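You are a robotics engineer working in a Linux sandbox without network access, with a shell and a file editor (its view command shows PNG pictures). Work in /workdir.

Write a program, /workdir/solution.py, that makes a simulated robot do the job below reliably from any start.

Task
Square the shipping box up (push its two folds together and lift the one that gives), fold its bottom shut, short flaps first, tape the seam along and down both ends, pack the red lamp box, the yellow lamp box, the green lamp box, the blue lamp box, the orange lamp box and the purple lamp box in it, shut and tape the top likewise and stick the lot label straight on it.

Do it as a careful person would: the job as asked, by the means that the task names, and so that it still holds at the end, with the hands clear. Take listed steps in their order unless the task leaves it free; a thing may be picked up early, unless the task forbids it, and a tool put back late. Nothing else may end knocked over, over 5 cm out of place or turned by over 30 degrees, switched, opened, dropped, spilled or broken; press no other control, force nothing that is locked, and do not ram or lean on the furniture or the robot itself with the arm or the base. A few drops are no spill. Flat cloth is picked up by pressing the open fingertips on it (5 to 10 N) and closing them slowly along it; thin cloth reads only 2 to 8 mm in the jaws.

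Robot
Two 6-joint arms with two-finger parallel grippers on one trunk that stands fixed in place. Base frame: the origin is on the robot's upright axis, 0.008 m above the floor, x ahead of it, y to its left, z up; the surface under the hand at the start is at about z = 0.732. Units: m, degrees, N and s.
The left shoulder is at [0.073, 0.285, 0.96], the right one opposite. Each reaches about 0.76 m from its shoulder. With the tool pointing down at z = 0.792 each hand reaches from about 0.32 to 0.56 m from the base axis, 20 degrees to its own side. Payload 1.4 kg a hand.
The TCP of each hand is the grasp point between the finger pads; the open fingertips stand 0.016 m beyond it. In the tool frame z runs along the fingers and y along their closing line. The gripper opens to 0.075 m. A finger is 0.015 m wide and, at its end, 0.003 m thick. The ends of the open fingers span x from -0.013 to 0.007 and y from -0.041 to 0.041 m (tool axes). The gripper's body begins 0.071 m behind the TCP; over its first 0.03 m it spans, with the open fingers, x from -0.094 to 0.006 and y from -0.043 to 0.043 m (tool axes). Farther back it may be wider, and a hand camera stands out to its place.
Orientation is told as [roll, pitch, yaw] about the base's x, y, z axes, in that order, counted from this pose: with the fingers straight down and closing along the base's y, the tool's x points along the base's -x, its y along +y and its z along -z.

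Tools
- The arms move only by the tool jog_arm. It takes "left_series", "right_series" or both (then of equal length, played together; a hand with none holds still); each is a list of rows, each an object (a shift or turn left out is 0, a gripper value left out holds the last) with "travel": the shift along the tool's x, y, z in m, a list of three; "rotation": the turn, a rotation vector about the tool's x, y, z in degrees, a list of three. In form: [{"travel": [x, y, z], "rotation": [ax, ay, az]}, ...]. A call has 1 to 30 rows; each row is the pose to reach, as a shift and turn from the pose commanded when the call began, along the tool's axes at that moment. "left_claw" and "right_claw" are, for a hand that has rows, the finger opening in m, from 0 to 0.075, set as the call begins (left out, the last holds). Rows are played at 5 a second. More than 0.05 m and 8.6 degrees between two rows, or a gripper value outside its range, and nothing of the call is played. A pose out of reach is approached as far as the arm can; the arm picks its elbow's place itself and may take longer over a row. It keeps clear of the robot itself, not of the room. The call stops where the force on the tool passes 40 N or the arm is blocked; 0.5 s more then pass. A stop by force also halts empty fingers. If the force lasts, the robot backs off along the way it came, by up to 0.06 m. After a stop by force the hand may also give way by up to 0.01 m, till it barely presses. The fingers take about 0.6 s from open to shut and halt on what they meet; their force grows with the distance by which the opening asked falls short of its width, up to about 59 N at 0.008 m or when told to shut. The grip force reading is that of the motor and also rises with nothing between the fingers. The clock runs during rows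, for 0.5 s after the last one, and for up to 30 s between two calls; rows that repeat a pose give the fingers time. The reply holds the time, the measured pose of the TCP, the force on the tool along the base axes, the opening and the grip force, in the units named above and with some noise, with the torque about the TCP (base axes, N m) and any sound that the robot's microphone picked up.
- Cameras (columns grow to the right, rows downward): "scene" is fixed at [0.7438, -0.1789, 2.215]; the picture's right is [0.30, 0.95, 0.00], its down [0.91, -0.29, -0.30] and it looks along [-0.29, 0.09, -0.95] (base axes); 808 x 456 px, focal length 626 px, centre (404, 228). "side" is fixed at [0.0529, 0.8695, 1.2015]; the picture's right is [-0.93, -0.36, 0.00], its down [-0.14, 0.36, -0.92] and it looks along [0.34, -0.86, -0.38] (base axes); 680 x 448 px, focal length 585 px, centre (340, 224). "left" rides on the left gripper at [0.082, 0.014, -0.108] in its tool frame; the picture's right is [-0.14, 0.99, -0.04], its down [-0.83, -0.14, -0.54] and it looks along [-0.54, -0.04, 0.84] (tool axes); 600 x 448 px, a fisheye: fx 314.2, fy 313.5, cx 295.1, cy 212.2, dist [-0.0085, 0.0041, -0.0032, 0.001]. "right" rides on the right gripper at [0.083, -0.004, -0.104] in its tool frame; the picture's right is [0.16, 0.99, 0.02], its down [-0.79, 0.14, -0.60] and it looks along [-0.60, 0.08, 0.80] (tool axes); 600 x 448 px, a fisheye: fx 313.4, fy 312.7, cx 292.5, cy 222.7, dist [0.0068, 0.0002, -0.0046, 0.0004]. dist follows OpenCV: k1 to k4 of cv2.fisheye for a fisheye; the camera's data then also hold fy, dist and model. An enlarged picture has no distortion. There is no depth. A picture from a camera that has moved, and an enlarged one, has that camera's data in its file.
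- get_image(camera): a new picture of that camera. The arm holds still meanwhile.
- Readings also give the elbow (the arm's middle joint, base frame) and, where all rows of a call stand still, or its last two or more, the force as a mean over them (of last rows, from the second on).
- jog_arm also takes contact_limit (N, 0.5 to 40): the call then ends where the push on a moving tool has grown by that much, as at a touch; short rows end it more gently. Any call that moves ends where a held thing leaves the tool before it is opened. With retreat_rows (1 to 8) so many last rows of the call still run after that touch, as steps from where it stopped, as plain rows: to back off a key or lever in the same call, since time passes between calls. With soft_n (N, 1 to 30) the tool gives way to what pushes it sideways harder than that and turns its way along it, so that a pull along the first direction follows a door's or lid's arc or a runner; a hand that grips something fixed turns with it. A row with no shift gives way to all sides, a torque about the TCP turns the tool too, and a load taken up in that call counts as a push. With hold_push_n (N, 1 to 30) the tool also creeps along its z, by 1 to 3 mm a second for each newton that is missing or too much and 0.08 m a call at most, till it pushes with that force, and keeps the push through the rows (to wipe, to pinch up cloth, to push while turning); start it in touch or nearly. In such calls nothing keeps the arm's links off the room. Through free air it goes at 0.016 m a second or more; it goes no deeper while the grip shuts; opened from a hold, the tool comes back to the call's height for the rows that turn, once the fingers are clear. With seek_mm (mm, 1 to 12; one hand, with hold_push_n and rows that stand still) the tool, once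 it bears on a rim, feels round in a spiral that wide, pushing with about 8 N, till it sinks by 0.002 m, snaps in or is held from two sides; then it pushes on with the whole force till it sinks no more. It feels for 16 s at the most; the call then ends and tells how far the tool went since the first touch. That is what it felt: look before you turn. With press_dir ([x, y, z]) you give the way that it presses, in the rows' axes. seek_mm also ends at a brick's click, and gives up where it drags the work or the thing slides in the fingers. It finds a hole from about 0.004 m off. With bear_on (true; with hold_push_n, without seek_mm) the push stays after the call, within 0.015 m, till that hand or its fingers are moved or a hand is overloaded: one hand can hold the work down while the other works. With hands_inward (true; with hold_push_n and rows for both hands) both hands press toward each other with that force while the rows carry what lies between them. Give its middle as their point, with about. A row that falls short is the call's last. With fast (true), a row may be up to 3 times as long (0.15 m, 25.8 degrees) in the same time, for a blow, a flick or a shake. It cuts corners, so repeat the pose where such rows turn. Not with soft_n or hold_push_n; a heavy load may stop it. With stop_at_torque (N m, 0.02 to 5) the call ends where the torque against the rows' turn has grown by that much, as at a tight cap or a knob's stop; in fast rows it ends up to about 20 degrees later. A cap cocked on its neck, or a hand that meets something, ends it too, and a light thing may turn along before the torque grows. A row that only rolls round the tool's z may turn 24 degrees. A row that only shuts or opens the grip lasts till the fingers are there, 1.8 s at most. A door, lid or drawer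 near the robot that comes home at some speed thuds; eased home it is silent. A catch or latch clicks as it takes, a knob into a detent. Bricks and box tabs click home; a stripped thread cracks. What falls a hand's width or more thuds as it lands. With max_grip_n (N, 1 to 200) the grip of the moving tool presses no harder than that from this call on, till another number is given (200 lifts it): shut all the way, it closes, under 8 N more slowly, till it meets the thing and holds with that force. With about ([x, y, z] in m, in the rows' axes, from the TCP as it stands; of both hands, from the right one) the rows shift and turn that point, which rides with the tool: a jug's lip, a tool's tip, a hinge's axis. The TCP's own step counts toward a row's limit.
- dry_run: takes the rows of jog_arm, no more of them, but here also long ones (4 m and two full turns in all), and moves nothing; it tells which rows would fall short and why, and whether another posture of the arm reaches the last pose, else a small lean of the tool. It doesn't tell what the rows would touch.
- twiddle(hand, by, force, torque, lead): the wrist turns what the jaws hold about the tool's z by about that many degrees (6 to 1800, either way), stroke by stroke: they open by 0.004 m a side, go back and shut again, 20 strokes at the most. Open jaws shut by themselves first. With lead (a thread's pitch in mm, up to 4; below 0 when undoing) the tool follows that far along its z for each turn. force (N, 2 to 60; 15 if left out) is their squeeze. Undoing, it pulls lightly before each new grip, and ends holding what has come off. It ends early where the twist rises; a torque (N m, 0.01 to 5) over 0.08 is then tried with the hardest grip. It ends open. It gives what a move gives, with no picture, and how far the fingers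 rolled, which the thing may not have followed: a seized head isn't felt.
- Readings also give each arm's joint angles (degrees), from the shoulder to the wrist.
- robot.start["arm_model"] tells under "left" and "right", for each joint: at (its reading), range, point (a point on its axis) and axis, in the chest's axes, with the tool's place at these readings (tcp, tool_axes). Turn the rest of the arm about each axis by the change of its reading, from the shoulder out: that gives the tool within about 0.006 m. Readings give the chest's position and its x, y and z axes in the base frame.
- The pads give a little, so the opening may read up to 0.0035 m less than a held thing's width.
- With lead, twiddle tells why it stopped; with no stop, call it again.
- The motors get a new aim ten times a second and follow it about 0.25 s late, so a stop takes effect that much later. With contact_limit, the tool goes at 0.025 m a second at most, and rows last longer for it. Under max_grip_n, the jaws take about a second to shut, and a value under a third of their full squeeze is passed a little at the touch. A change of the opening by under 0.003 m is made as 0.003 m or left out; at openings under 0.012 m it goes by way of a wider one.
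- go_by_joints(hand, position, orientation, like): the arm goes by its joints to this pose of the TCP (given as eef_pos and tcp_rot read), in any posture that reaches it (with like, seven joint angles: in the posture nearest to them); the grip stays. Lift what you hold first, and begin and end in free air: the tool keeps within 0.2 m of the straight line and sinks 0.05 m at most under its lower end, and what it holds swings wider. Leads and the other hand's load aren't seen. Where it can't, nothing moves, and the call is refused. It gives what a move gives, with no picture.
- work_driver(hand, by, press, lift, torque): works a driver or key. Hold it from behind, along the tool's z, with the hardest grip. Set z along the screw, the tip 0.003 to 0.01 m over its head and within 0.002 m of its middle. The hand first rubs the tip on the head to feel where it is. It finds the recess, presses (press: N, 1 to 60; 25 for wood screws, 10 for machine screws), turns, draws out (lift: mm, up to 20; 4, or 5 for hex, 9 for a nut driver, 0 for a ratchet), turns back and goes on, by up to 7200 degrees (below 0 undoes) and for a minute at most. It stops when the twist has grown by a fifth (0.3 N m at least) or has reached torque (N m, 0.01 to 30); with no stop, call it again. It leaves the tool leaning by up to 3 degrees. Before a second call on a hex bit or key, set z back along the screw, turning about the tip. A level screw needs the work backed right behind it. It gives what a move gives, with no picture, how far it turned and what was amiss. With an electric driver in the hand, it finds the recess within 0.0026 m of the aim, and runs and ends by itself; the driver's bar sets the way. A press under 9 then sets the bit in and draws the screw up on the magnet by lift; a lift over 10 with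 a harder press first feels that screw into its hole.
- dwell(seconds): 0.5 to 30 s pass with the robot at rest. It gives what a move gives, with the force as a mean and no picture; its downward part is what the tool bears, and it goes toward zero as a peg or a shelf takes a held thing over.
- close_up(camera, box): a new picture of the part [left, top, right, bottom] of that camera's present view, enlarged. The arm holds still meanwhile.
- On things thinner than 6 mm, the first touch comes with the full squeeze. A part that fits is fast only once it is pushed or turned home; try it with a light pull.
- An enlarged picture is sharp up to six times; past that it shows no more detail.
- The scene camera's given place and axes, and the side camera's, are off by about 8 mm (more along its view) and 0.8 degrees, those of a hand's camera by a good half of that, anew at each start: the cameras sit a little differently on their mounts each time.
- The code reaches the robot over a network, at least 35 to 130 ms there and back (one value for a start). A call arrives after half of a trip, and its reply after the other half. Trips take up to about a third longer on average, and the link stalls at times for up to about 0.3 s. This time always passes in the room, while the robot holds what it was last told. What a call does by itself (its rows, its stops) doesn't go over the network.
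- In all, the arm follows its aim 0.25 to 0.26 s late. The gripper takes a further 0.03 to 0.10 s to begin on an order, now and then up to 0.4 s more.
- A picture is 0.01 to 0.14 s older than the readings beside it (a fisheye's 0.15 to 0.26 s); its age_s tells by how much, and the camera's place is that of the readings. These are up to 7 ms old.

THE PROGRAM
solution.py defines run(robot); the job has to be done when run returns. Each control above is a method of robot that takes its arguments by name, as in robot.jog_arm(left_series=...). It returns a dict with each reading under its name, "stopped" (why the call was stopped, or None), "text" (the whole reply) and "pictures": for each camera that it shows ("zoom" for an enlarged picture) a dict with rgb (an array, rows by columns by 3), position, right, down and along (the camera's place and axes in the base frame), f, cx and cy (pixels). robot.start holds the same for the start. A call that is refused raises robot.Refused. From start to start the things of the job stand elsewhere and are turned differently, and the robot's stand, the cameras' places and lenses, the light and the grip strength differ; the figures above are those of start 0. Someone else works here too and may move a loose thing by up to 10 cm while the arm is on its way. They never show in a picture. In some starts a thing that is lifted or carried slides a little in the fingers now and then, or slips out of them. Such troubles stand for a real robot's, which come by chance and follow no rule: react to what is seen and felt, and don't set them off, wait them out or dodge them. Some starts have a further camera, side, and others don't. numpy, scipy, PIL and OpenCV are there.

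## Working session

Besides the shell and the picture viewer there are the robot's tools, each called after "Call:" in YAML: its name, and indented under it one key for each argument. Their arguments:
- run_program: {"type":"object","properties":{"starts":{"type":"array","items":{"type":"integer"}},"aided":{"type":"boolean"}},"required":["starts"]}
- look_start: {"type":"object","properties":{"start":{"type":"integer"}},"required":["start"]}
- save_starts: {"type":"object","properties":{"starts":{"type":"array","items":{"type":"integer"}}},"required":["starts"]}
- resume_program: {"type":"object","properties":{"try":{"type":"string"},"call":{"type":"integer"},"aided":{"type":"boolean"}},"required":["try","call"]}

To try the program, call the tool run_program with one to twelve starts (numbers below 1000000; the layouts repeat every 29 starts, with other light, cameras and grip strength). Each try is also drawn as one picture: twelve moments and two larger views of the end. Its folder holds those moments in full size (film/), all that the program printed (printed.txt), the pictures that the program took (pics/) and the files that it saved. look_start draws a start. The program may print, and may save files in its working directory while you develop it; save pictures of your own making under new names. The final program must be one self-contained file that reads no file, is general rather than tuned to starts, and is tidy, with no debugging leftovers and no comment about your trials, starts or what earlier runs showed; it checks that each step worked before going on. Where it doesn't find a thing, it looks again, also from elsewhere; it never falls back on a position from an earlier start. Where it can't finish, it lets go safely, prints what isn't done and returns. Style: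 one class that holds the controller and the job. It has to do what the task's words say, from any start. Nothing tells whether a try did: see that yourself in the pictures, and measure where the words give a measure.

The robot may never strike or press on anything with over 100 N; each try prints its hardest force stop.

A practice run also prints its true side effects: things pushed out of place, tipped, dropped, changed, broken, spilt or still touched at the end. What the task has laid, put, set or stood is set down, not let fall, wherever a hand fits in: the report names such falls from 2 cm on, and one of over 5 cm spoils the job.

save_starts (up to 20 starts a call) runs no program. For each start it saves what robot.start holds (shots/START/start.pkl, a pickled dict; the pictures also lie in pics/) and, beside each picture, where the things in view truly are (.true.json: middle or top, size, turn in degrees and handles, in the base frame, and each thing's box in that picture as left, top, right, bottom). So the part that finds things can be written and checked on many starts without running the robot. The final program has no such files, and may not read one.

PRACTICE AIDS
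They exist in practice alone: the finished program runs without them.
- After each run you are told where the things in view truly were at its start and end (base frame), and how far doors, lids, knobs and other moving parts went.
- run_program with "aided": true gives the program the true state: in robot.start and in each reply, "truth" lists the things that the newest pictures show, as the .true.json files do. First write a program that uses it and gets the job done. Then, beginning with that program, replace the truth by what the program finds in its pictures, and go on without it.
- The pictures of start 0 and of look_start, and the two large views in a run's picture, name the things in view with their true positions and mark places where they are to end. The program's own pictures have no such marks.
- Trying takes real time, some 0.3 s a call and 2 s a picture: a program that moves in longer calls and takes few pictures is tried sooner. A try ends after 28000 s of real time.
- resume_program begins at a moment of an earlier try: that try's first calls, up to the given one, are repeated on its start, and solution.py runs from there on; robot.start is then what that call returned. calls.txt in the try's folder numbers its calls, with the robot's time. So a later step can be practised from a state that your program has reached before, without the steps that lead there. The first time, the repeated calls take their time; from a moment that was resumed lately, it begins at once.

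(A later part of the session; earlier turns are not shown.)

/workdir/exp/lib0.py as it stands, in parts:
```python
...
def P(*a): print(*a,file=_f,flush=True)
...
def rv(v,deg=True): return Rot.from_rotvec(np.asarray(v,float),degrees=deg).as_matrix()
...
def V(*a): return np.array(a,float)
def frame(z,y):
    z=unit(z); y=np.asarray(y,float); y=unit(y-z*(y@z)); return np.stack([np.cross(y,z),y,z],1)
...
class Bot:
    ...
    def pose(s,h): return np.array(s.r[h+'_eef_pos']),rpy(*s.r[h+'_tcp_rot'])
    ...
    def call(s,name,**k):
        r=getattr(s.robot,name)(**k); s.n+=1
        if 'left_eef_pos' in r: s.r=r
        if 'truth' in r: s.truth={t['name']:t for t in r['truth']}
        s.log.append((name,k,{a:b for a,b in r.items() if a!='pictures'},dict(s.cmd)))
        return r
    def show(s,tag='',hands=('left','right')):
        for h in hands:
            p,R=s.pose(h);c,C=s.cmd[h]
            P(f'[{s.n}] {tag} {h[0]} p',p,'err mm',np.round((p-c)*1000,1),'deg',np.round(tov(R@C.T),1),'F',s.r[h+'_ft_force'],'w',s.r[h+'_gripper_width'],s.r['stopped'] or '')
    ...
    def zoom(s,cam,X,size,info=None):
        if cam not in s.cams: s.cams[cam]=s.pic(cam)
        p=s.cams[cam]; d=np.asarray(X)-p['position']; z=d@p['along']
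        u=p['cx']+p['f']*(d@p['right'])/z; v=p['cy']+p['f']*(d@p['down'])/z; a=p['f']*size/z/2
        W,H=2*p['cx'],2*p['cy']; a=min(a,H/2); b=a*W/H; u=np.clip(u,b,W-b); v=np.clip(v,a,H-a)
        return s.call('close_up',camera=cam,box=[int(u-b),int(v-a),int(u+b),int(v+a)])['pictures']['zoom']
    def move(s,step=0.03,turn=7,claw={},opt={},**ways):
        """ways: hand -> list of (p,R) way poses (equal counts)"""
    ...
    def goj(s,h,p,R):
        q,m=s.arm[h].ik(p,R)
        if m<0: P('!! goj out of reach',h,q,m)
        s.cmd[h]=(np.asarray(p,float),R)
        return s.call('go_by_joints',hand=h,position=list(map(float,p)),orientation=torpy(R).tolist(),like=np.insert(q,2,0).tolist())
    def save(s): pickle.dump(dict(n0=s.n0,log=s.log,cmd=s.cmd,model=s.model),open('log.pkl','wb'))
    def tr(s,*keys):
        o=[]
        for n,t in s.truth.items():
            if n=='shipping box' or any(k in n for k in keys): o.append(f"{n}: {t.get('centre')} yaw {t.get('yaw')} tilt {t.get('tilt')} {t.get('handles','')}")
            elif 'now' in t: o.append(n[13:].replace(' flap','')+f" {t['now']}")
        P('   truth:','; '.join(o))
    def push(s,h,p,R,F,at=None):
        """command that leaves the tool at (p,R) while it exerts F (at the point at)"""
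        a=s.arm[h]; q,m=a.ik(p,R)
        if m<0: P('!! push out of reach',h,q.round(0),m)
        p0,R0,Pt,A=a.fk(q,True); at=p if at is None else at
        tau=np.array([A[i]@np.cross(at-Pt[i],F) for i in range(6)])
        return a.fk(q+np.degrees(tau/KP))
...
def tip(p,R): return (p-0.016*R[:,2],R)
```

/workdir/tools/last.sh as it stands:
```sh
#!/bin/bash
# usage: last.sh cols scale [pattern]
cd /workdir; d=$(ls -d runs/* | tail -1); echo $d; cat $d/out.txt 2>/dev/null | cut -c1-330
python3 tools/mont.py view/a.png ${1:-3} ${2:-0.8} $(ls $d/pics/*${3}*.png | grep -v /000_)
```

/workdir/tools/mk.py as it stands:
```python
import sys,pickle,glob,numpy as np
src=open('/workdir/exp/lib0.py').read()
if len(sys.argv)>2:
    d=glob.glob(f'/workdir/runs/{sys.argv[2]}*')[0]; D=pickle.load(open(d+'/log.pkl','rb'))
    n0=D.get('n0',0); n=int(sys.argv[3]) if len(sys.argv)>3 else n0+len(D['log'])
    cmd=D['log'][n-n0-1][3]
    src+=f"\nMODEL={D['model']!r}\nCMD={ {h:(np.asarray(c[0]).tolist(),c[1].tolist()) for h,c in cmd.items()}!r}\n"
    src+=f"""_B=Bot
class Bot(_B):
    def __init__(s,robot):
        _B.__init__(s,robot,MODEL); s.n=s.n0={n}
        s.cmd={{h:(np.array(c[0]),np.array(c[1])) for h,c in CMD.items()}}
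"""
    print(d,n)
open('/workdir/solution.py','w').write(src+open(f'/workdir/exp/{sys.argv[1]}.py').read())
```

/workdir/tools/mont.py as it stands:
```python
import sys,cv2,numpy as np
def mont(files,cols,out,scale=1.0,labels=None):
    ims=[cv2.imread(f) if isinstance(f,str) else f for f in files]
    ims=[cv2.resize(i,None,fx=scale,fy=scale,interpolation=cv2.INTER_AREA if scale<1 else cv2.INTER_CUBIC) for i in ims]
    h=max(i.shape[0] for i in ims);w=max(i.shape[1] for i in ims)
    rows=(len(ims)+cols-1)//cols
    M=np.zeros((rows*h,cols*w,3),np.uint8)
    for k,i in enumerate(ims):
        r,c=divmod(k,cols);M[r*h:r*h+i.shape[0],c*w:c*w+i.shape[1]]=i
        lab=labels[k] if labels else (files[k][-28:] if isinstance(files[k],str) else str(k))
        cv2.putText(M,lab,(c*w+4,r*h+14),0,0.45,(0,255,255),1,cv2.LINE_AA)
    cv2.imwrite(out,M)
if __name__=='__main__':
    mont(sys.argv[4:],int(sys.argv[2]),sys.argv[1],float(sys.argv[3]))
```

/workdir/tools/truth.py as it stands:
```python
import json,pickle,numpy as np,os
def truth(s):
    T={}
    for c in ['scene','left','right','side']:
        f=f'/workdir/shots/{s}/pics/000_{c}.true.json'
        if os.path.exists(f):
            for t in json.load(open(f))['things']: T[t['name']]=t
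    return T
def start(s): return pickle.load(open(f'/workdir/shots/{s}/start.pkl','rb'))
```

```bash
/workdir/tools/last.sh 4 0.65 zoom
```

```text
runs/008_start28
dict_keys(['stopped', 'text', 'clock', 'left_eef_pos', 'left_tcp_rot', 'left_ft_force', 'left_ft_torque', 'left_gripper_width', 'left_grasp_force', 'left_joint angles', 'left_elbow', 'right_eef_pos', 'right_tcp_rot', 'right_ft_force', 'right_ft_torque', 'right_gripper_width', 'right_grasp_force', 'right_joint angles', 'right_elb
[17] 10 l p [0.4593 0.1618 0.7463] err mm [-16.   51.3 -16.2] deg [11.1  4.4  1. ] F [-0.1, 10.1, 2.5] w 0.0 
[17] 10 r p [ 0.489  -0.1939  0.8331] err mm [-11.7 -54.3   1.5] deg [-11.1  -1.8  -3.2] F [5.2, -7.4, 1.2] w 0.0 
   truth: left wall 2.1; right wall 2.1; right bottom -0.0; left top 0.0; left bottom 0.0; back wall 177.9; back bottom 0.0
[20] 10 l p [0.4591 0.1618 0.7461] err mm [-16.4  51.2 -17.2] deg [11.1  4.5  1. ] F [-1.8, 8.8, -0.2] w 0.0 
[20] 10 r p [ 0.4925 -0.1945  0.8494] err mm [ -7.  -48.    4.7] deg [-9.6 -3.6 -3.6] F [-0.6, -8.9, 0.9] w 0.0 
   truth: left wall 2.1; right wall 2.1; right bottom -0.0; left top 0.0; left bottom 0.0; back wall 177.9; back bottom 0.0
[22] 15 l p [0.4597 0.1605 0.7466] err mm [-22.4  75.3 -31.2] deg [16.2  5.7  2. ] F [-2.8, 14.4, -1.4] w 0.0 
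[22] 15 r p [ 0.4916 -0.1932  0.8466] err mm [  2.8 -67.5   0.2] deg [-12.9  -5.5  -4.1] F [4.8, -13.7, 4.1] w 0.0 
   truth: left wall 2.1; right wall 2.1; right bottom -0.0; left bottom 0.0; left top 0.0; back wall 177.9; back bottom 0.0
[24] 20 l p [0.4782 0.1452 0.7534] err mm [ -8.4  84.8 -40.8] deg [17.8  3.7  3.8] F [0.5, 17.3, -1.4] w 0.0 
[24] 20 r p [ 0.4794 -0.1605  0.8724] err mm [  1.8 -54.7  23.5] deg [-8.8 -5.4 -4.3] F [-2.5, -13.3, 13.6] w 0.0 
   truth: shipping box: [0.488, 0.036, 0.736] yaw -86.0 tilt 2 ; left wall 61.1; right wall 61.1; right bottom -0.0; left bottom 0.0; left top 0.0; back wall 118.9
```

View /workdir/view/a.png

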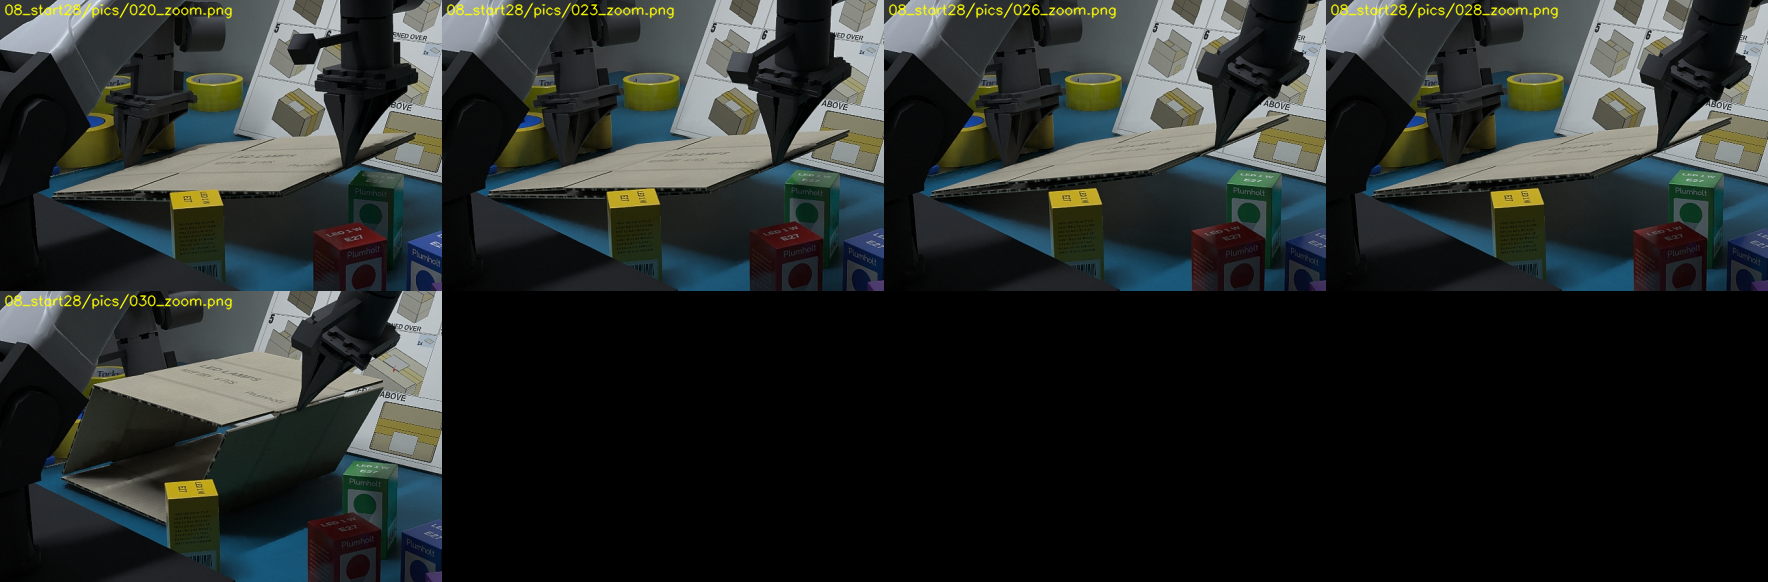

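```bash
cd /workdir && cat > exp/e4.py <<'E'
def run(robot):
    b=Bot(robot); b.call('dwell',seconds=1); b.show()
    yaw=-86; u=V(np.cos(np.radians(yaw)),np.sin(np.radians(yaw)),0); a=np.cross(Z,u); c=V(0.489,0.036,0.730)
    def ori(tilt,lean): return rv(u*lean)@rv(a*tilt)@frame(-Z,-u)
    def look(): b.zoom('side',c+0.07*Z,0.35); b.tr()
    b.move(left=tip(c-0.14*u+0.05*Z,ori(-30,10)),right=tip(c+0.22*u+0.11*Z,ori(50,25)),step=0.008,turn=3); look()
    b.move(left=tip(c-0.113*u+0.02*Z,ori(-45,10)),step=0.008,turn=3); b.show()
    for th in [90,110]:
        d=0.115+0.11/np.tan(np.radians(th))
        b.move(right=tip(c+(d-0.005)*u+0.115*Z,ori(55,25)),step=0.008,turn=3); b.show(th); look()
        b.move(right=tip(c+(d+0.05)*u+0.115*Z,ori(55,25)),step=0.008,turn=3); look()
    b.call('dwell',seconds=20); look()
    b.save()
E
python3 tools/mk.py e4 008
```

```text
/workdir/runs/008_start28 25
```

Call:
resume_program:
  try: "008_start28"
  call: 25
  aided: true

```text
start 28: the program ran to its end; ended at 65 s after 15 calls; force stops 0; side effects: none; picture: runs/009_start28/film.png
truly, at the start (base frame, m): red lamp box middle [0.352, -0.347, 0.774], turned -15.0 degrees; shipping box inside top [0.429, 0.048, 0.809], turned -80.0 degrees; yellow lamp box middle [0.314, -0.181, 0.774], turned -121.0 degrees; green lamp box middle [0.488, -0.255, 0.774], turned -57.0 degrees; blue lamp box middle [0.396, -0.416, 0.774], turned -96.0 degrees; orange lamp box middle [0.487, -0.495, 0.774], turned 102.0 degrees; purple lamp box middle [0.335, -0.487, 0.774], turned 58.0 degrees; lot label middle [0.405, 0.457, 0.805], turned -112.0 degrees; shipping box left bottom flap middle [0.383, 0.076, 0.738], turned to 0.0 degrees (shut 90.0,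 open 0.0); shipping box front bottom flap middle [0.385, 0.04, 0.732], turned to 0.0 degrees (shut 90.0, open 0.0); shipping box back bottom flap middle [0.411, -0.107, 0.741], turned to 0.0 degrees (shut 90.0, open 0.0); shipping box right bottom flap middle [0.421, -0.141, 0.735], turned to -0.0 degrees (shut 90.0, open 0.0); shipping box left wall middle [0.472, 0.091, 0.738], turned to 2.0 degrees (shut 90.0, open 0.0); shipping box back wall middle [0.504, -0.091, 0.741], turned to 178.0 degrees (shut 90.0, open 0.0); blue tape gun middle [0.404, 0.244, 0.759], turned 6.0 degrees; shipping box left top flap middle [0.56, 0.107, 0.738], turned to 0.0 degrees (shut 90.0, open 0.0)
truly, at the end (base frame, m): shipping box middle [0.491, 0.033, 0.732], turned -91.0 degrees; red lamp box middle [0.352, -0.347, 0.774], turned -15.0 degrees; shipping box inside top [0.442, 0.034, 0.809], turned -91.0 degrees; yellow lamp box middle [0.314, -0.181, 0.774], turned -121.0 degrees; green lamp box middle [0.479, -0.261, 0.774], turned -61.0 degrees; blue lamp box middle [0.396, -0.416, 0.774], turned -96.0 degrees; orange lamp box middle [0.487, -0.495, 0.774], turned 102.0 degrees; purple lamp box middle [0.335, -0.487, 0.774], turned 58.0 degrees; lot label middle [0.405, 0.457, 0.805], turned -112.0 degrees; shipping box back wall middle [0.49, -0.082, 0.832], turned to 140.1 degrees (shut 90.0, open 0.0); shipping box left wall middle [0.492, 0.087, 0.783], turned to 39.9 degrees (shut 90.0, open 0.0); shipping box right wall middle [0.49, -0.135, 0.781], turned to 39.9 degrees (shut 90.0, open 0.0); shipping box back bottom flap middle [0.396, -0.081, 0.832], turned to 0.0 degrees (shut 90.0, open 0.0); blue tape gun middle [0.404, 0.244, 0.759], turned 6.0 degrees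; shipping box right bottom flap middle [0.4, -0.135, 0.78], turned to -0.0 degrees (shut 90.0, open 0.0); shipping box left bottom flap middle [0.402, 0.088, 0.783], turned to 0.1 degrees (shut 90.0, open 0.0)
truly, parts that move: shipping box left bottom flap turns from 90 (shut) to 0 (open) degrees: 0 at the start, 0 to 0.1 on the way, 0.1 at the end; shipping box front bottom flap turns from 90 (shut) to 0 (open) degrees: 0 at the start, 0 to 0 on the way, 0 at the end; shipping box back bottom flap turns from 90 (shut) to 0 (open) degrees: 0 at the start, 0 to 0 on the way, 0 at the end; shipping box right bottom flap turns from 90 (shut) to 0 (open) degrees: -0 at the start, -0 to -0 on the way, -0 at the end; shipping box left wall turns from 90 (shut) to 0 (open) degrees: 2 at the start, 2 to 87.8 on the way, 39.9 at the end; shipping box back wall turns from 90 (shut) to 0 (open) degrees: 178 at the start, 92.3 to 178 on the way, 140.1 at the end; shipping box left top flap turns from 90 (shut) to 0 (open) degrees: 0 at the start, 0 to 0.1 on the way, 0.1 at the end; shipping box right wall turns from 90 (shut) to 0 (open) degrees: 2 at the start, 2 to 87.7 on the way, 39.9 at the end
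```

```bash
/workdir/tools/last.sh 3 0.65 zoom; tail -3 /workdir/runs/008*/calls.txt
```

```text
runs/009_start28
[26]  l p [0.4862 0.1279 0.7576] err mm [ -0.4  67.5 -36.6] deg [12.8  2.   3.4] F [0.1, 15.1, 0.3] w 0.0 
[26]  r p [ 0.4681 -0.1193  0.8964] err mm [ -9.5 -13.5  47.5] deg [ 2.3 -2.1 -3.6] F [1.0, -8.5, 16.1] w 0.0 
   truth: shipping box: [0.491, 0.033, 0.732] yaw -91.0 tilt 0 ; right wall 39.9; left wall 39.9; back wall 140.1; left bottom 0.1; right bottom -0.0; right top -0.1
[30]  l p [0.4781 0.1591 0.7626] err mm [-0.3 -0.8  1.5] deg [ 0.3 -0.2 -0.1] F [-0.4, -0.2, 1.3] w 0.0 
[30]  r p [ 0.4784 -0.2006  0.8552] err mm [-22.5  -4.6   5.9] deg [-1.4  0.5 -1.1] F [0.8, 0.9, -0.2] w 0.0 
[31] 90 l p [0.4783 0.159  0.7629] err mm [-0.1 -0.9  1.8] deg [ 0.3 -0.3 -0.1] F [0.3, 0.6, 0.7] w 0.0 
[31] 90 r p [ 0.4744 -0.0924  0.8627] err mm [-19.3  -5.3   9.4] deg [-1.  -0.7 -1. ] F [1.0, 0.1, 0.2] w 0.0 
   truth: shipping box: [0.491, 0.033, 0.732] yaw -91.0 tilt 0 ; back wall 140.1; left wall 39.9; back bottom 0.0; right wall 39.9; left bottom 0.1; back top 0.1
   truth: shipping box: [0.491, 0.033, 0.732] yaw -91.0 tilt 0 ; back wall 140.1; left wall 39.9; right wall 39.9; back bottom 0.0; left bottom 0.1; right bottom -0.0
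[35] 110 l p [0.4783 0.159  0.7629] err mm [-0.1 -0.9  1.8] deg [ 0.3 -0.3 -0.1] F [-1.0, -0.2, 1.3] w 0.0 
[35] 110 r p [ 0.4707 -0.0521  0.8607] err mm [-20.2  -5.    7.4] deg [-1.  -0.3 -0.9] F [-4.3, -2.0, 0.7] w 0.0 
   truth: shipping box: [0.491, 0.033, 0.732] yaw -91.0 tilt 0 ; back wall 140.1; left wall 39.9; back bottom 0.0; left bottom 0.1; right wall 39.9; back top 0.1
   truth: shipping box: [0.491, 0.033, 0.732] yaw -91.0 tilt 0 ; back wall 140.1; left wall 39.9; right wall 39.9; back bottom 0.0; right bottom -0.0; left bottom 0.1
   truth: shipping box: [0.491, 0.033, 0.732] yaw -91.0 tilt 0 ; back wall 140.1; left wall 39.9; right wall 39.9; back bottom 0.0; right bottom -0.0; left bottom 0.1
23 24.1 s close_up
24 25.8 s jog_arm
25 25.9 s close_up
```

View /workdir/view/a.png

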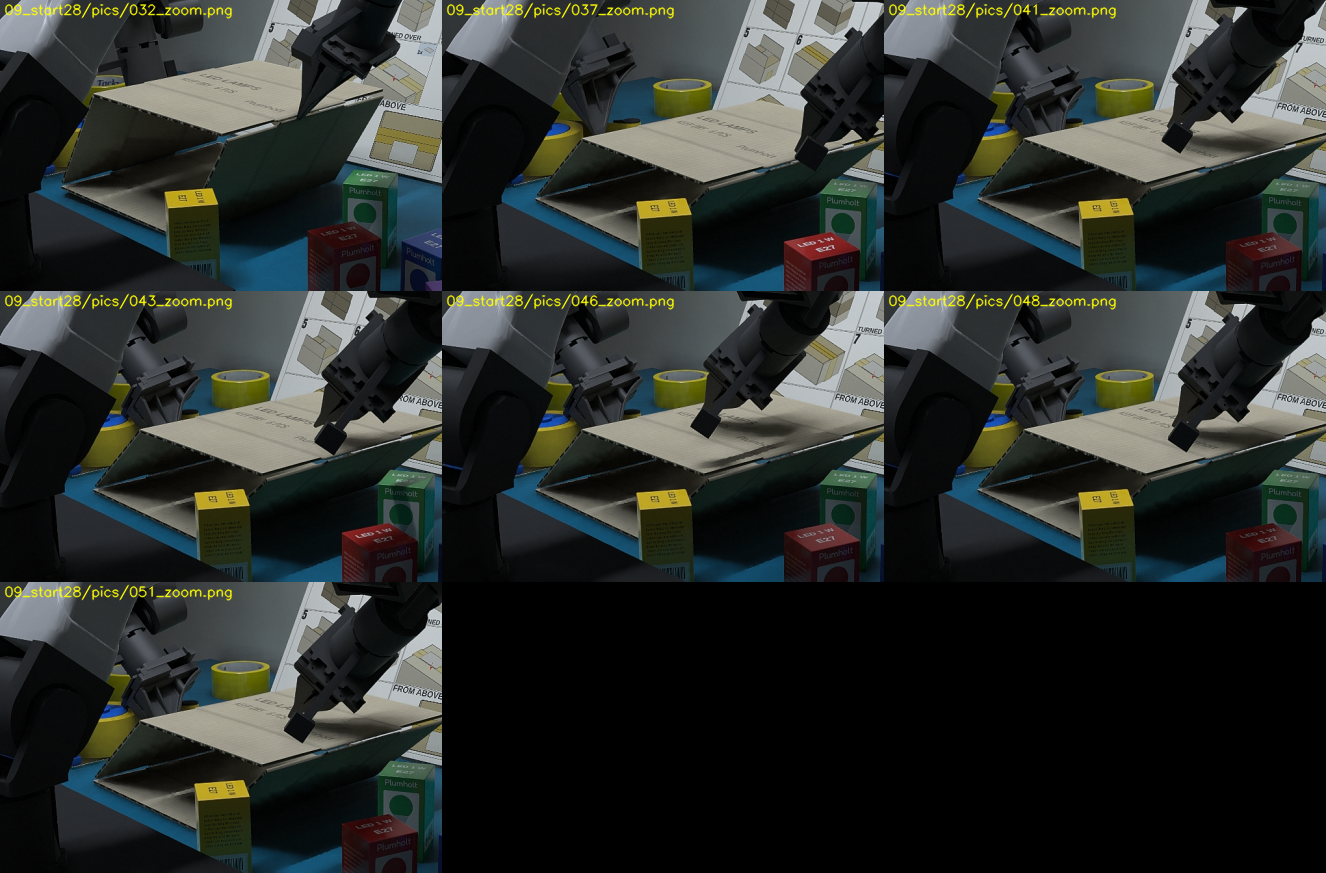

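```bash
cd /workdir && cat > exp/e4.py <<'E'
def run(robot):
    b=Bot(robot); b.call('dwell',seconds=0.5)
    yaw=-91; u=V(np.cos(np.radians(yaw)),np.sin(np.radians(yaw)),0); a=np.cross(Z,u); c=V(0.491,0.033,0.730)
    def ori(tilt,lean): return rv(u*lean)@rv(a*tilt)@frame(-Z,-u)
    def look(): b.zoom('side',c+0.07*Z,0.35); t=b.truth; P('  ',t.get('shipping box',{}).get('centre'),[v['now'] for k,v in t.items() if 'wall' in k])
    def arc(th,back=0):
        t=np.radians(th); return tip(c+0.11*u+0.004*Z+0.12*(np.cos(t)*u+np.sin(t)*Z)+(0.004+back)*(np.sin(t)*u-np.cos(t)*Z),ori(np.interp(th,[30,90],[65,55]),25))
    b.goj('right',*tip(c+0.25*u+0.14*Z,ori(65,25)))
    b.move(right=[tip(c+0.245*u+0.09*Z,ori(65,25)),tip(c+0.215*u+0.088*Z,ori(65,25))]+[arc(t) for t in range(50,91,10)],step=0.01); b.show(hands=['right']); look()
    b.move(left=tip(c-0.115*u+0.015*Z,ori(-65,10)))
    for th in [110,125]:
        b.move(right=[arc(t) for t in range(90,th+1,5)],step=0.01); b.show(th); look()
        b.move(right=[arc(t) for t in range(th,th-56,-5)],step=0.01); look()
    b.call('dwell',seconds=20); look()
    b.save()
E
python3 tools/mk.py e4 009
```

```text
/workdir/runs/009_start28 40
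```

Call:
resume_program:
  try: "009_start28"
  call: 40
  aided: true

```text
start 28: the program ran to its end; ended at 114 s after 16 calls; force stops 0; side effects: small carton right is still touched; sc gun is still touched; picture: runs/010_start28/film.png
truly, at the start (base frame, m): red lamp box middle [0.352, -0.347, 0.774], turned -15.0 degrees; shipping box inside top [0.429, 0.048, 0.809], turned -80.0 degrees; yellow lamp box middle [0.314, -0.181, 0.774], turned -121.0 degrees; green lamp box middle [0.488, -0.255, 0.774], turned -57.0 degrees; blue lamp box middle [0.396, -0.416, 0.774], turned -96.0 degrees; orange lamp box middle [0.487, -0.495, 0.774], turned 102.0 degrees; purple lamp box middle [0.335, -0.487, 0.774], turned 58.0 degrees; lot label middle [0.405, 0.457, 0.805], turned -112.0 degrees; shipping box left bottom flap middle [0.383, 0.076, 0.738], turned to 0.0 degrees (shut 90.0, open 0.0); shipping box front bottom flap middle [0.385, 0.04, 0.732], turned to 0.0 degrees (shut 90.0, open 0.0); shipping box back bottom flap middle [0.411, -0.107, 0.741], turned to 0.0 degrees (shut 90.0, open 0.0); shipping box right bottom flap middle [0.421, -0.141, 0.735], turned to -0.0 degrees (shut 90.0, open 0.0); shipping box left wall middle [0.472, 0.091, 0.738], turned to 2.0 degrees (shut 90.0, open 0.0); shipping box back wall middle [0.504, -0.091, 0.741], turned to 178.0 degrees (shut 90.0, open 0.0); blue tape gun middle [0.404, 0.244, 0.759], turned 6.0 degrees; shipping box left top flap middle [0.56, 0.107, 0.738], turned to 0.0 degrees (shut 90.0, open 0.0)
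truly, at the end (base frame, m): shipping box middle [0.5, 0.085, 0.732], turned -90.0 degrees; red lamp box middle [0.349, -0.343, 0.774], turned -9.0 degrees; shipping box inside top [0.45, 0.085, 0.809], turned -90.0 degrees; yellow lamp box middle [0.314, -0.181, 0.774], turned -121.0 degrees; green lamp box middle [0.478, -0.261, 0.774], turned -63.0 degrees; blue lamp box middle [0.396, -0.416, 0.774], turned -96.0 degrees; orange lamp box middle [0.487, -0.495, 0.774], turned 102.0 degrees; purple lamp box middle [0.335, -0.487, 0.774], turned 58.0 degrees; shipping box left wall middle [0.499, 0.149, 0.793], turned to 50.3 degrees (shut 90.0, open 0.0); shipping box right wall middle [0.5, -0.074, 0.79], turned to 50.3 degrees (shut 90.0, open 0.0); shipping box left top flap middle [0.589, 0.149, 0.792], turned to 1.1 degrees (shut 90.0, open 0.0); shipping box left bottom flap middle [0.409, 0.148, 0.793], turned to 0.1 degrees (shut 90.0, open 0.0); blue tape gun middle [0.426, 0.243, 0.759], turned 5.0 degrees; shipping box right bottom flap middle [0.41, -0.075, 0.79], turned to -0.0 degrees (shut 90.0, open 0.0); shipping box back wall middle [0.5, -0.01, 0.851], turned to 129.7 degrees (shut 90.0, open 0.0); shipping box right top flap middle [0.59, -0.074, 0.79], turned to -0.1 degrees (shut 90.0, open 0.0)
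truly, parts that move: shipping box left bottom flap turns from 90 (shut) to 0 (open) degrees: 0 at the start, 0 to 0.1 on the way, 0.1 at the end; shipping box front bottom flap turns from 90 (shut) to 0 (open) degrees: 0 at the start, 0 to 1.1 on the way, 1.1 at the end; shipping box back bottom flap turns from 90 (shut) to 0 (open) degrees: 0 at the start, 0 to 0 on the way, 0 at the end; shipping box right bottom flap turns from 90 (shut) to 0 (open) degrees: -0 at the start, -0 to -0 on the way, -0 at the end; shipping box left wall turns from 90 (shut) to 0 (open) degrees: 2 at the start, 2 to 87.8 on the way, 50.3 at the end; shipping box back wall turns from 90 (shut) to 0 (open) degrees: 178 at the start, 92.3 to 178 on the way, 129.7 at the end; shipping box left top flap turns from 90 (shut) to 0 (open) degrees: 0 at the start, 0 to 1.1 on the way, 1.1 at the end; shipping box right wall turns from 90 (shut) to 0 (open) degrees: 61.1 at the start, 39.9 to 87.7 on the way, 50.3 at the end
```

```bash
/workdir/tools/last.sh 3 0.65 zoom
```

```text
runs/010_start28
[43]  r p [ 0.489  -0.1043  0.8544] err mm [  4.1 -10.3  -7.9] deg [-1.4  0.3 -1.7] F [1.9, -2.4, -1.4] w 0.0 
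   [0.494, 0.056, 0.75] [53.1, 53.1, 126.9]
[47] 110 l p [0.4944 0.1583 0.7946] err mm [ 2.3 -4.2 42.9] deg [-4.9  2.8  1. ] F [-3.9, 1.8, 11.1] w 0.0 
[47] 110 r p [ 0.4976 -0.0737  0.8559] err mm [ 12.  -21.   -0.5] deg [-2.  -0.7 -3.5] F [-1.5, -6.0, 2.4] w 0.0 
   [0.502, 0.067, 0.761] [49.8, 49.8, 130.2]
   [0.498, 0.073, 0.732] [43.3, 43.3, 136.7]
[51] 125 l p [0.4994 0.1718 0.7968] err mm [ 7.3  9.3 45.1] deg [-6.3  2.   2.6] F [-5.0, 8.5, 11.1] w 0.0 
[51] 125 r p [ 0.5053 -0.0702  0.8278] err mm [ 19.2 -45.7 -15.1] deg [-5.5 -0.1 -7. ] F [-0.8, -12.5, 0.7] w 0.0 
   [0.508, 0.078, 0.737] [64.4, 64.4]
   [0.5, 0.085, 0.732] [50.4, 50.4, 129.6]
   [0.5, 0.085, 0.732] [50.3, 50.3, 129.7]
```

View /workdir/view/a.png

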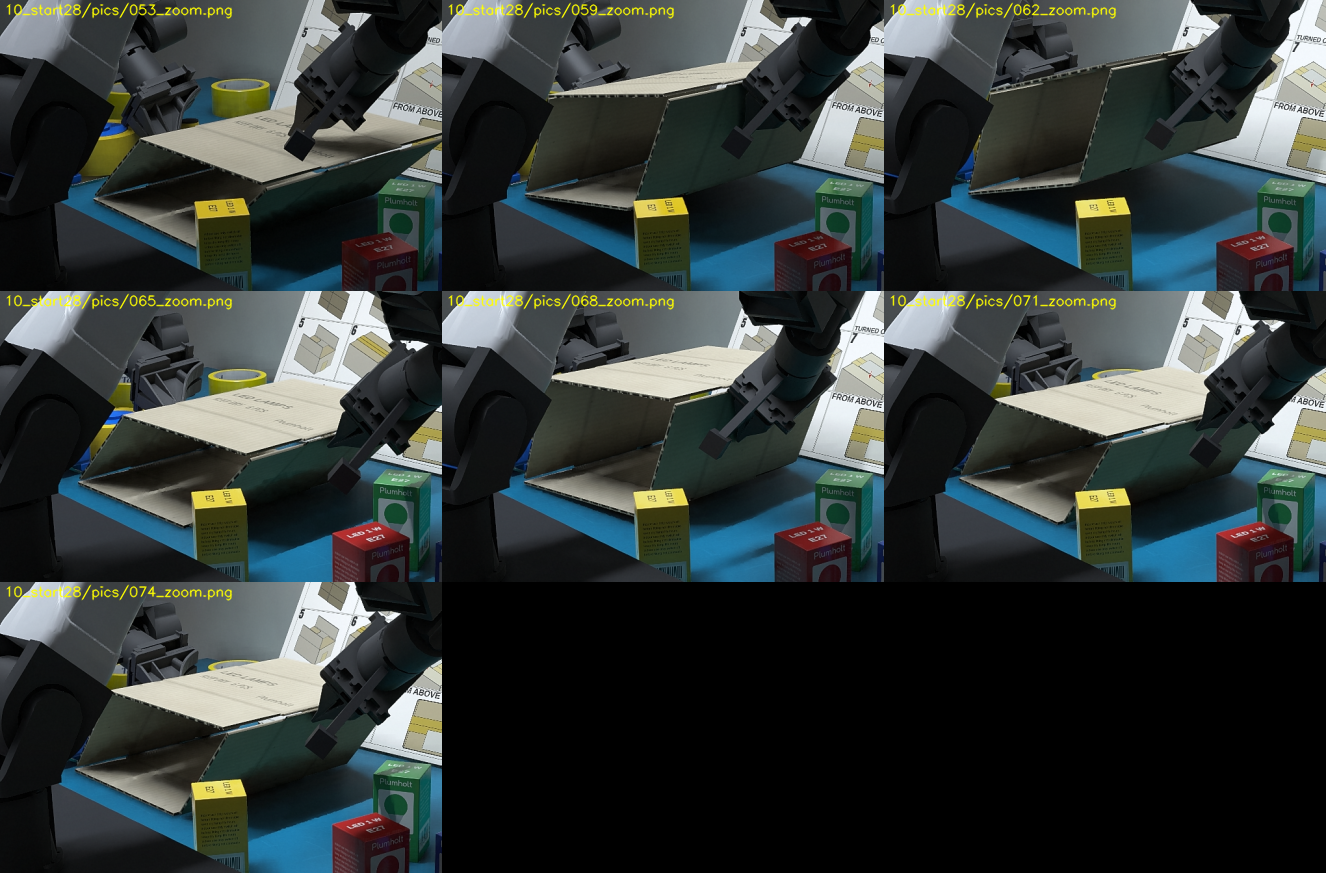

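```bash
cd /workdir
cat > exp/e5.py <<'E'
import os
def run(robot):
    b=Bot(robot); P(os.getcwd())
    t=b.truth['shipping box inside']; yaw=t['yaw']; u=V(np.cos(np.radians(yaw)),np.sin(np.radians(yaw)),0); a=np.cross(Z,u)
    c=V(*t['top'])+0.049*a; c[2]=b.truth['red lamp box']['foot_top_z'][0]
    def ori(tilt,lean=8): return rv(u*lean)@rv(a*tilt)@frame(-Z,-u)
    def look(): b.zoom('side',c+0.07*Z+0.05*u,0.35); t=b.truth; P('  ',t.get('shipping box',{}).get('centre'),[v['now'] for k,v in t.items() if 'wall' in k])
    def tp(h): p,R=b.pose(h); return p+0.016*R[:,2]
    L=c-0.125*u; Rr=c+0.272*u
    b.move(left=tip(L+0.15*Z,ori(-5)),right=tip(Rr+0.15*Z,ori(0,15)),claw={'left':0,'right':0})
    b.move(left=tip(L,ori(-5)),right=tip(Rr,ori(0)),step=0.015); b.show()
    L=c-0.111*u
    done=False
    for ph,tl,tr,f in [(0,5,5,4),(0,5,20,6),(5,5,30,8),(10,5,30,8)]+[(10,tl,tr,f) for f in (8,12,16,20,24) for tl,tr in [(5,30),(38,30),(38,-5),(5,-5)]]:
        d=u*np.cos(np.radians(ph))+Z*np.sin(np.radians(ph))
        b.move(left=b.push('left',*tip(L,ori(-tl)),f*d-1*Z,L),right=b.push('right',*tip(L+0.373*d,ori(tr,8+ph)),-f*d,L+0.373*d),step=0.012,turn=4)
        D=np.linalg.norm(tp('left')-tp('right')); P(b.n,ph,tl,tr,f,round(D,4),tp('left'),tp('right'),b.r['left_ft_force'],b.r['right_ft_force'])
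        if D<0.335: break
    b.call('dwell',seconds=0.5); look(); b.show()
    b.save()
E
python3 tools/mk.py e5
```

```text
(no output)
```

Call:
run_program:
  starts: [3,13,28]
  aided: true

```text
start 3: the program ran to its end; ended at 9 s after 6 calls; force stops 0; side effects: small carton back is still touched; picture: runs/011_start3/film.png
truly, at the start (base frame, m): shipping box middle [0.472, 0.069, 0.735], turned -88.0 degrees; red lamp box middle [0.316, -0.224, 0.777], turned 42.0 degrees; shipping box inside top [0.423, 0.068, 0.811], turned -88.0 degrees; yellow lamp box middle [0.383, -0.257, 0.777], turned -160.0 degrees; green lamp box middle [0.384, -0.418, 0.777], turned -133.0 degrees; blue lamp box middle [0.371, -0.509, 0.777], turned 38.0 degrees; orange lamp box middle [0.493, -0.281, 0.777], turned 177.0 degrees; purple lamp box middle [0.378, -0.332, 0.777], turned -2.0 degrees; lot label middle [0.499, 0.501, 0.808], turned -67.0 degrees; shipping box front bottom flap middle [0.379, 0.066, 0.735], turned to 0.0 degrees (shut 90.0, open 0.0); shipping box back bottom flap middle [0.383, -0.083, 0.744], turned to 0.0 degrees (shut 90.0, open 0.0); shipping box left bottom flap middle [0.382, 0.102, 0.741], turned to 0.0 degrees (shut 90.0, open 0.0); shipping box back wall middle [0.477, -0.081, 0.744], turned to 178.0 degrees (shut 90.0, open 0.0); shipping box left wall middle [0.471, 0.104, 0.741], turned to 2.0 degrees (shut 90.0, open 0.0); shipping box back top flap middle [0.57, -0.078, 0.744], turned to 0.0 degrees (shut 90.0, open 0.0); shipping box left top flap middle [0.561, 0.107, 0.741], turned to 0.0 degrees (shut 90.0, open 0.0)
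truly, at the end (base frame, m): shipping box middle [0.472, 0.097, 0.735], turned -88.0 degrees; red lamp box middle [0.316, -0.224, 0.777], turned 42.0 degrees; shipping box inside top [0.422, 0.096, 0.811], turned -88.0 degrees; yellow lamp box middle [0.383, -0.257, 0.777], turned -160.0 degrees; green lamp box middle [0.384, -0.418, 0.777], turned -133.0 degrees; blue lamp box middle [0.371, -0.509, 0.777], turned 38.0 degrees; orange lamp box middle [0.493, -0.281, 0.777], turned 177.0 degrees; purple lamp box middle [0.378, -0.332, 0.777], turned -2.0 degrees; lot label middle [0.499, 0.501, 0.808], turned -67.0 degrees; shipping box left wall middle [0.471, 0.132, 0.741], turned to 2.0 degrees (shut 90.0, open 0.0); shipping box right wall middle [0.477, -0.088, 0.737], turned to 2.0 degrees (shut 90.0, open 0.0); shipping box left bottom flap middle [0.381, 0.13, 0.741], turned to 0.0 degrees (shut 90.0, open 0.0); shipping box left top flap middle [0.561, 0.135, 0.741], turned to 0.0 degrees (shut 90.0, open 0.0); shipping box front bottom flap middle [0.378, 0.095, 0.735], turned to 0.0 degrees (shut 90.0, open 0.0); shipping box front top flap middle [0.565, 0.1, 0.735], turned to 0.0 degrees (shut 90.0, open 0.0); shipping box back wall middle [0.476, -0.053, 0.744], turned to 178.0 degrees (shut 90.0, open 0.0)
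truly, parts that move: shipping box front bottom flap turns from 90 (shut) to 0 (open) degrees: 0 at the start, 0 to 0 on the way, 0 at the end; shipping box back bottom flap turns from 90 (shut) to 0 (open) degrees: 0 at the start, 0 to 0 on the way, 0 at the end; shipping box left bottom flap turns from 90 (shut) to 0 (open) degrees: 0 at the start, 0 to 0 on the way, 0 at the end; shipping box back wall turns from 90 (shut) to 0 (open) degrees: 178 at the start, 178 to 178 on the way, 178 at the end; shipping box left wall turns from 90 (shut) to 0 (open) degrees: 2 at the start, 2 to 2 on the way, 2 at the end; shipping box back top flap turns from 90 (shut) to 0 (open) degrees: 0 at the start, 0 to 0 on the way, 0 at the end; shipping box left top flap turns from 90 (shut) to 0 (open) degrees: 0 at the start, 0 to 0 on the way, 0 at the end; shipping box front top flap turns from 90 (shut) to 0 (open) degrees: 0 at the start, 0 to 0 on the way, 0 at the end

start 13: the program ran to its end; ended at 58 s after 28 calls; force stops 0; side effects: small carton right is still touched; small carton left is still touched; picture: runs/011_start13/film.png
truly, at the start (base frame, m): shipping box middle [0.492, 0.159, 0.733], turned -84.0 degrees; red lamp box middle [0.411, -0.474, 0.772], turned -100.0 degrees; shipping box inside top [0.443, 0.154, 0.81], turned -84.0 degrees; yellow lamp box middle [0.412, -0.155, 0.772], turned -158.0 degrees; green lamp box middle [0.445, -0.269, 0.772], turned -144.0 degrees; blue lamp box middle [0.621, -0.353, 0.772], turned -103.0 degrees; orange lamp box middle [0.554, -0.19, 0.772], turned 78.0 degrees; purple lamp box middle [0.459, -0.352, 0.772], turned -163.0 degrees; lot label middle [0.495, 0.534, 0.806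], turned -66.0 degrees; shipping box back bottom flap middle [0.414, 0.0, 0.742], turned to 0.0 degrees (shut 90.0, open 0.0); shipping box front bottom flap middle [0.399, 0.149, 0.733], turned to 0.0 degrees (shut 90.0, open 0.0); shipping box right bottom flap middle [0.422, -0.034, 0.736], turned to -0.0 degrees (shut 90.0, open 0.0); shipping box left bottom flap middle [0.399, 0.185, 0.74], turned to 0.0 degrees (shut 90.0, open 0.0); shipping box back wall middle [0.508, 0.01, 0.742], turned to 178.0 degrees (shut 90.0, open 0.0); shipping box right wall middle [0.511, -0.025, 0.736], turned to 2.0 degrees (shut 90.0, open 0.0); shipping box left wall middle [0.488, 0.194, 0.74], turned to 2.0 degrees (shut 90.0, open 0.0)
truly, at the end (base frame, m): shipping box middle [0.497, 0.157, 0.733], turned -84.0 degrees; red lamp box middle [0.411, -0.474, 0.772], turned -100.0 degrees; shipping box inside top [0.448, 0.152, 0.81], turned -84.0 degrees; yellow lamp box middle [0.412, -0.155, 0.772], turned -158.0 degrees; green lamp box middle [0.445, -0.269, 0.772], turned -144.0 degrees; blue lamp box middle [0.621, -0.353, 0.772], turned -103.0 degrees; orange lamp box middle [0.555, -0.195, 0.772], turned 80.0 degrees; purple lamp box middle [0.459, -0.352, 0.772], turned -163.0 degrees; lot label middle [0.495, 0.534, 0.806], turned -66.0 degrees; shipping box left wall middle [0.492, 0.203, 0.774], turned to 29.5 degrees (shut 90.0, open 0.0); shipping box right wall middle [0.517, -0.018, 0.77], turned to 29.5 degrees (shut 90.0, open 0.0); shipping box back wall middle [0.512, 0.028, 0.811], turned to 150.5 degrees (shut 90.0, open 0.0); shipping box left bottom flap middle [0.402, 0.193, 0.774], turned to -0.3 degrees (shut 90.0, open 0.0); shipping box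 left top flap middle [0.581, 0.213, 0.774], turned to -0.1 degrees (shut 90.0, open 0.0); shipping box right bottom flap middle [0.427, -0.028, 0.771], turned to 1.3 degrees (shut 90.0, open 0.0); blue tape gun middle [0.465, 0.393, 0.76], turned -4.0 degrees
truly, parts that move: shipping box back bottom flap turns from 90 (shut) to 0 (open) degrees: 0 at the start, 0 to 0 on the way, 0 at the end; shipping box front bottom flap turns from 90 (shut) to 0 (open) degrees: 0 at the start, 0 to 0 on the way, 0 at the end; shipping box right bottom flap turns from 90 (shut) to 0 (open) degrees: -0 at the start, -0 to 1.3 on the way, 1.3 at the end; shipping box left bottom flap turns from 90 (shut) to 0 (open) degrees: 0 at the start, -0.3 to 0 on the way, -0.3 at the end; shipping box back wall turns from 90 (shut) to 0 (open) degrees: 178 at the start, 148 to 178 on the way, 150.5 at the end; shipping box right wall turns from 90 (shut) to 0 (open) degrees: 2 at the start, 2 to 32 on the way, 29.5 at the end; shipping box left wall turns from 90 (shut) to 0 (open) degrees: 2 at the start, 2 to 32 on the way, 29.5 at the end; shipping box left top flap turns from 90 (shut) to 0 (open) degrees: 0 at the start, -0.1 to 0 on the way, -0.1 at the end

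start 28: the program ran to its end; ended at 50 s after 25 calls; force stops 1, the hardest at 48 N; side effects: small carton left is still touched; small carton right is still touched; picture: runs/011_start28/film.png
truly, at the start (base frame, m): red lamp box middle [0.352, -0.347, 0.774], turned -15.0 degrees; shipping box inside top [0.429, 0.048, 0.809], turned -80.0 degrees; yellow lamp box middle [0.314, -0.181, 0.774], turned -121.0 degrees; green lamp box middle [0.488, -0.255, 0.774], turned -57.0 degrees; blue lamp box middle [0.396, -0.416, 0.774], turned -96.0 degrees; orange lamp box middle [0.487, -0.495, 0.774], turned 102.0 degrees; purple lamp box middle [0.335, -0.487, 0.774], turned 58.0 degrees; lot label middle [0.405, 0.457, 0.805], turned -112.0 degrees; shipping box left bottom flap middle [0.383, 0.076, 0.738], turned to 0.0 degrees (shut 90.0, open 0.0); shipping box front bottom flap middle [0.385, 0.04, 0.732], turned to 0.0 degrees (shut 90.0, open 0.0); shipping box back bottom flap middle [0.411, -0.107, 0.741], turned to 0.0 degrees (shut 90.0, open 0.0); shipping box right bottom flap middle [0.421, -0.141, 0.735], turned to -0.0 degrees (shut 90.0, open 0.0); shipping box left wall middle [0.472, 0.091, 0.738], turned to 2.0 degrees (shut 90.0, open 0.0); shipping box back wall middle [0.504, -0.091, 0.741], turned to 178.0 degrees (shut 90.0, open 0.0); blue tape gun middle [0.404, 0.244, 0.759], turned 6.0 degrees; shipping box left top flap middle [0.56, 0.107, 0.738], turned to 0.0 degrees (shut 90.0, open 0.0)
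truly, at the end (base frame, m): shipping box middle [0.482, 0.0, 0.733], turned -77.0 degrees; red lamp box middle [0.352, -0.347, 0.774], turned -15.0 degrees; shipping box inside top [0.433, -0.011, 0.81], turned -77.0 degrees; yellow lamp box middle [0.314, -0.181, 0.774], turned -121.0 degrees; green lamp box middle [0.485, -0.262, 0.774], turned -67.0 degrees; blue lamp box middle [0.396, -0.416, 0.774], turned -96.0 degrees; orange lamp box middle [0.487, -0.495, 0.774], turned 102.0 degrees; purple lamp box middle [0.335, -0.487, 0.774], turned 58.0 degrees; lot label middle [0.405, 0.457, 0.805], turned -112.0 degrees; shipping box right wall middle [0.512, -0.131, 0.806], turned to 72.0 degrees (shut 90.0, open 0.0); shipping box left wall middle [0.461, 0.086, 0.806], turned to 72.0 degrees (shut 90.0, open 0.0); shipping box right bottom flap middle [0.425, -0.152, 0.806], turned to -0.2 degrees (shut 90.0, open 0.0); shipping box left top flap middle [0.549, 0.106, 0.806], turned to 1.4 degrees (shut 90.0, open 0.0); shipping box right top flap middle [0.6, -0.111, 0.806], turned to -0.1 degrees (shut 90.0, open 0.0); shipping box left bottom flap middle [0.374, 0.066, 0.806], turned to 0.1 degrees (shut 90.0, open 0.0); shipping box back wall middle [0.492, -0.044, 0.879], turned to 108.0 degrees (shut 90.0, open 0.0)
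truly, parts that move: shipping box left bottom flap turns from 90 (shut) to 0 (open) degrees: 0 at the start, 0 to 0.1 on the way, 0.1 at the end; shipping box front bottom flap turns from 90 (shut) to 0 (open) degrees: 0 at the start, 0 to 1.3 on the way, 1.3 at the end; shipping box back bottom flap turns from 90 (shut) to 0 (open) degrees: 0 at the start, 0 to 0.2 on the way, 0.2 at the end; shipping box right bottom flap turns from 90 (shut) to 0 (open) degrees: -0 at the start, -0.2 to -0 on the way, -0.2 at the end; shipping box left wall turns from 90 (shut) to 0 (open) degrees: 2 at the start, 2 to 72 on the way, 72 at the end; shipping box back wall turns from 90 (shut) to 0 (open) degrees: 178 at the start, 108 to 178 on the way, 108 at the end; shipping box left top flap turns from 90 (shut) to 0 (open) degrees: 0 at the start, 0 to 1.4 on the way, 1.4 at the end; shipping box back top flap turns from 90 (shut) to 0 (open) degrees: 0 at the start, 0 to 0 on the way, -0 at the end
```

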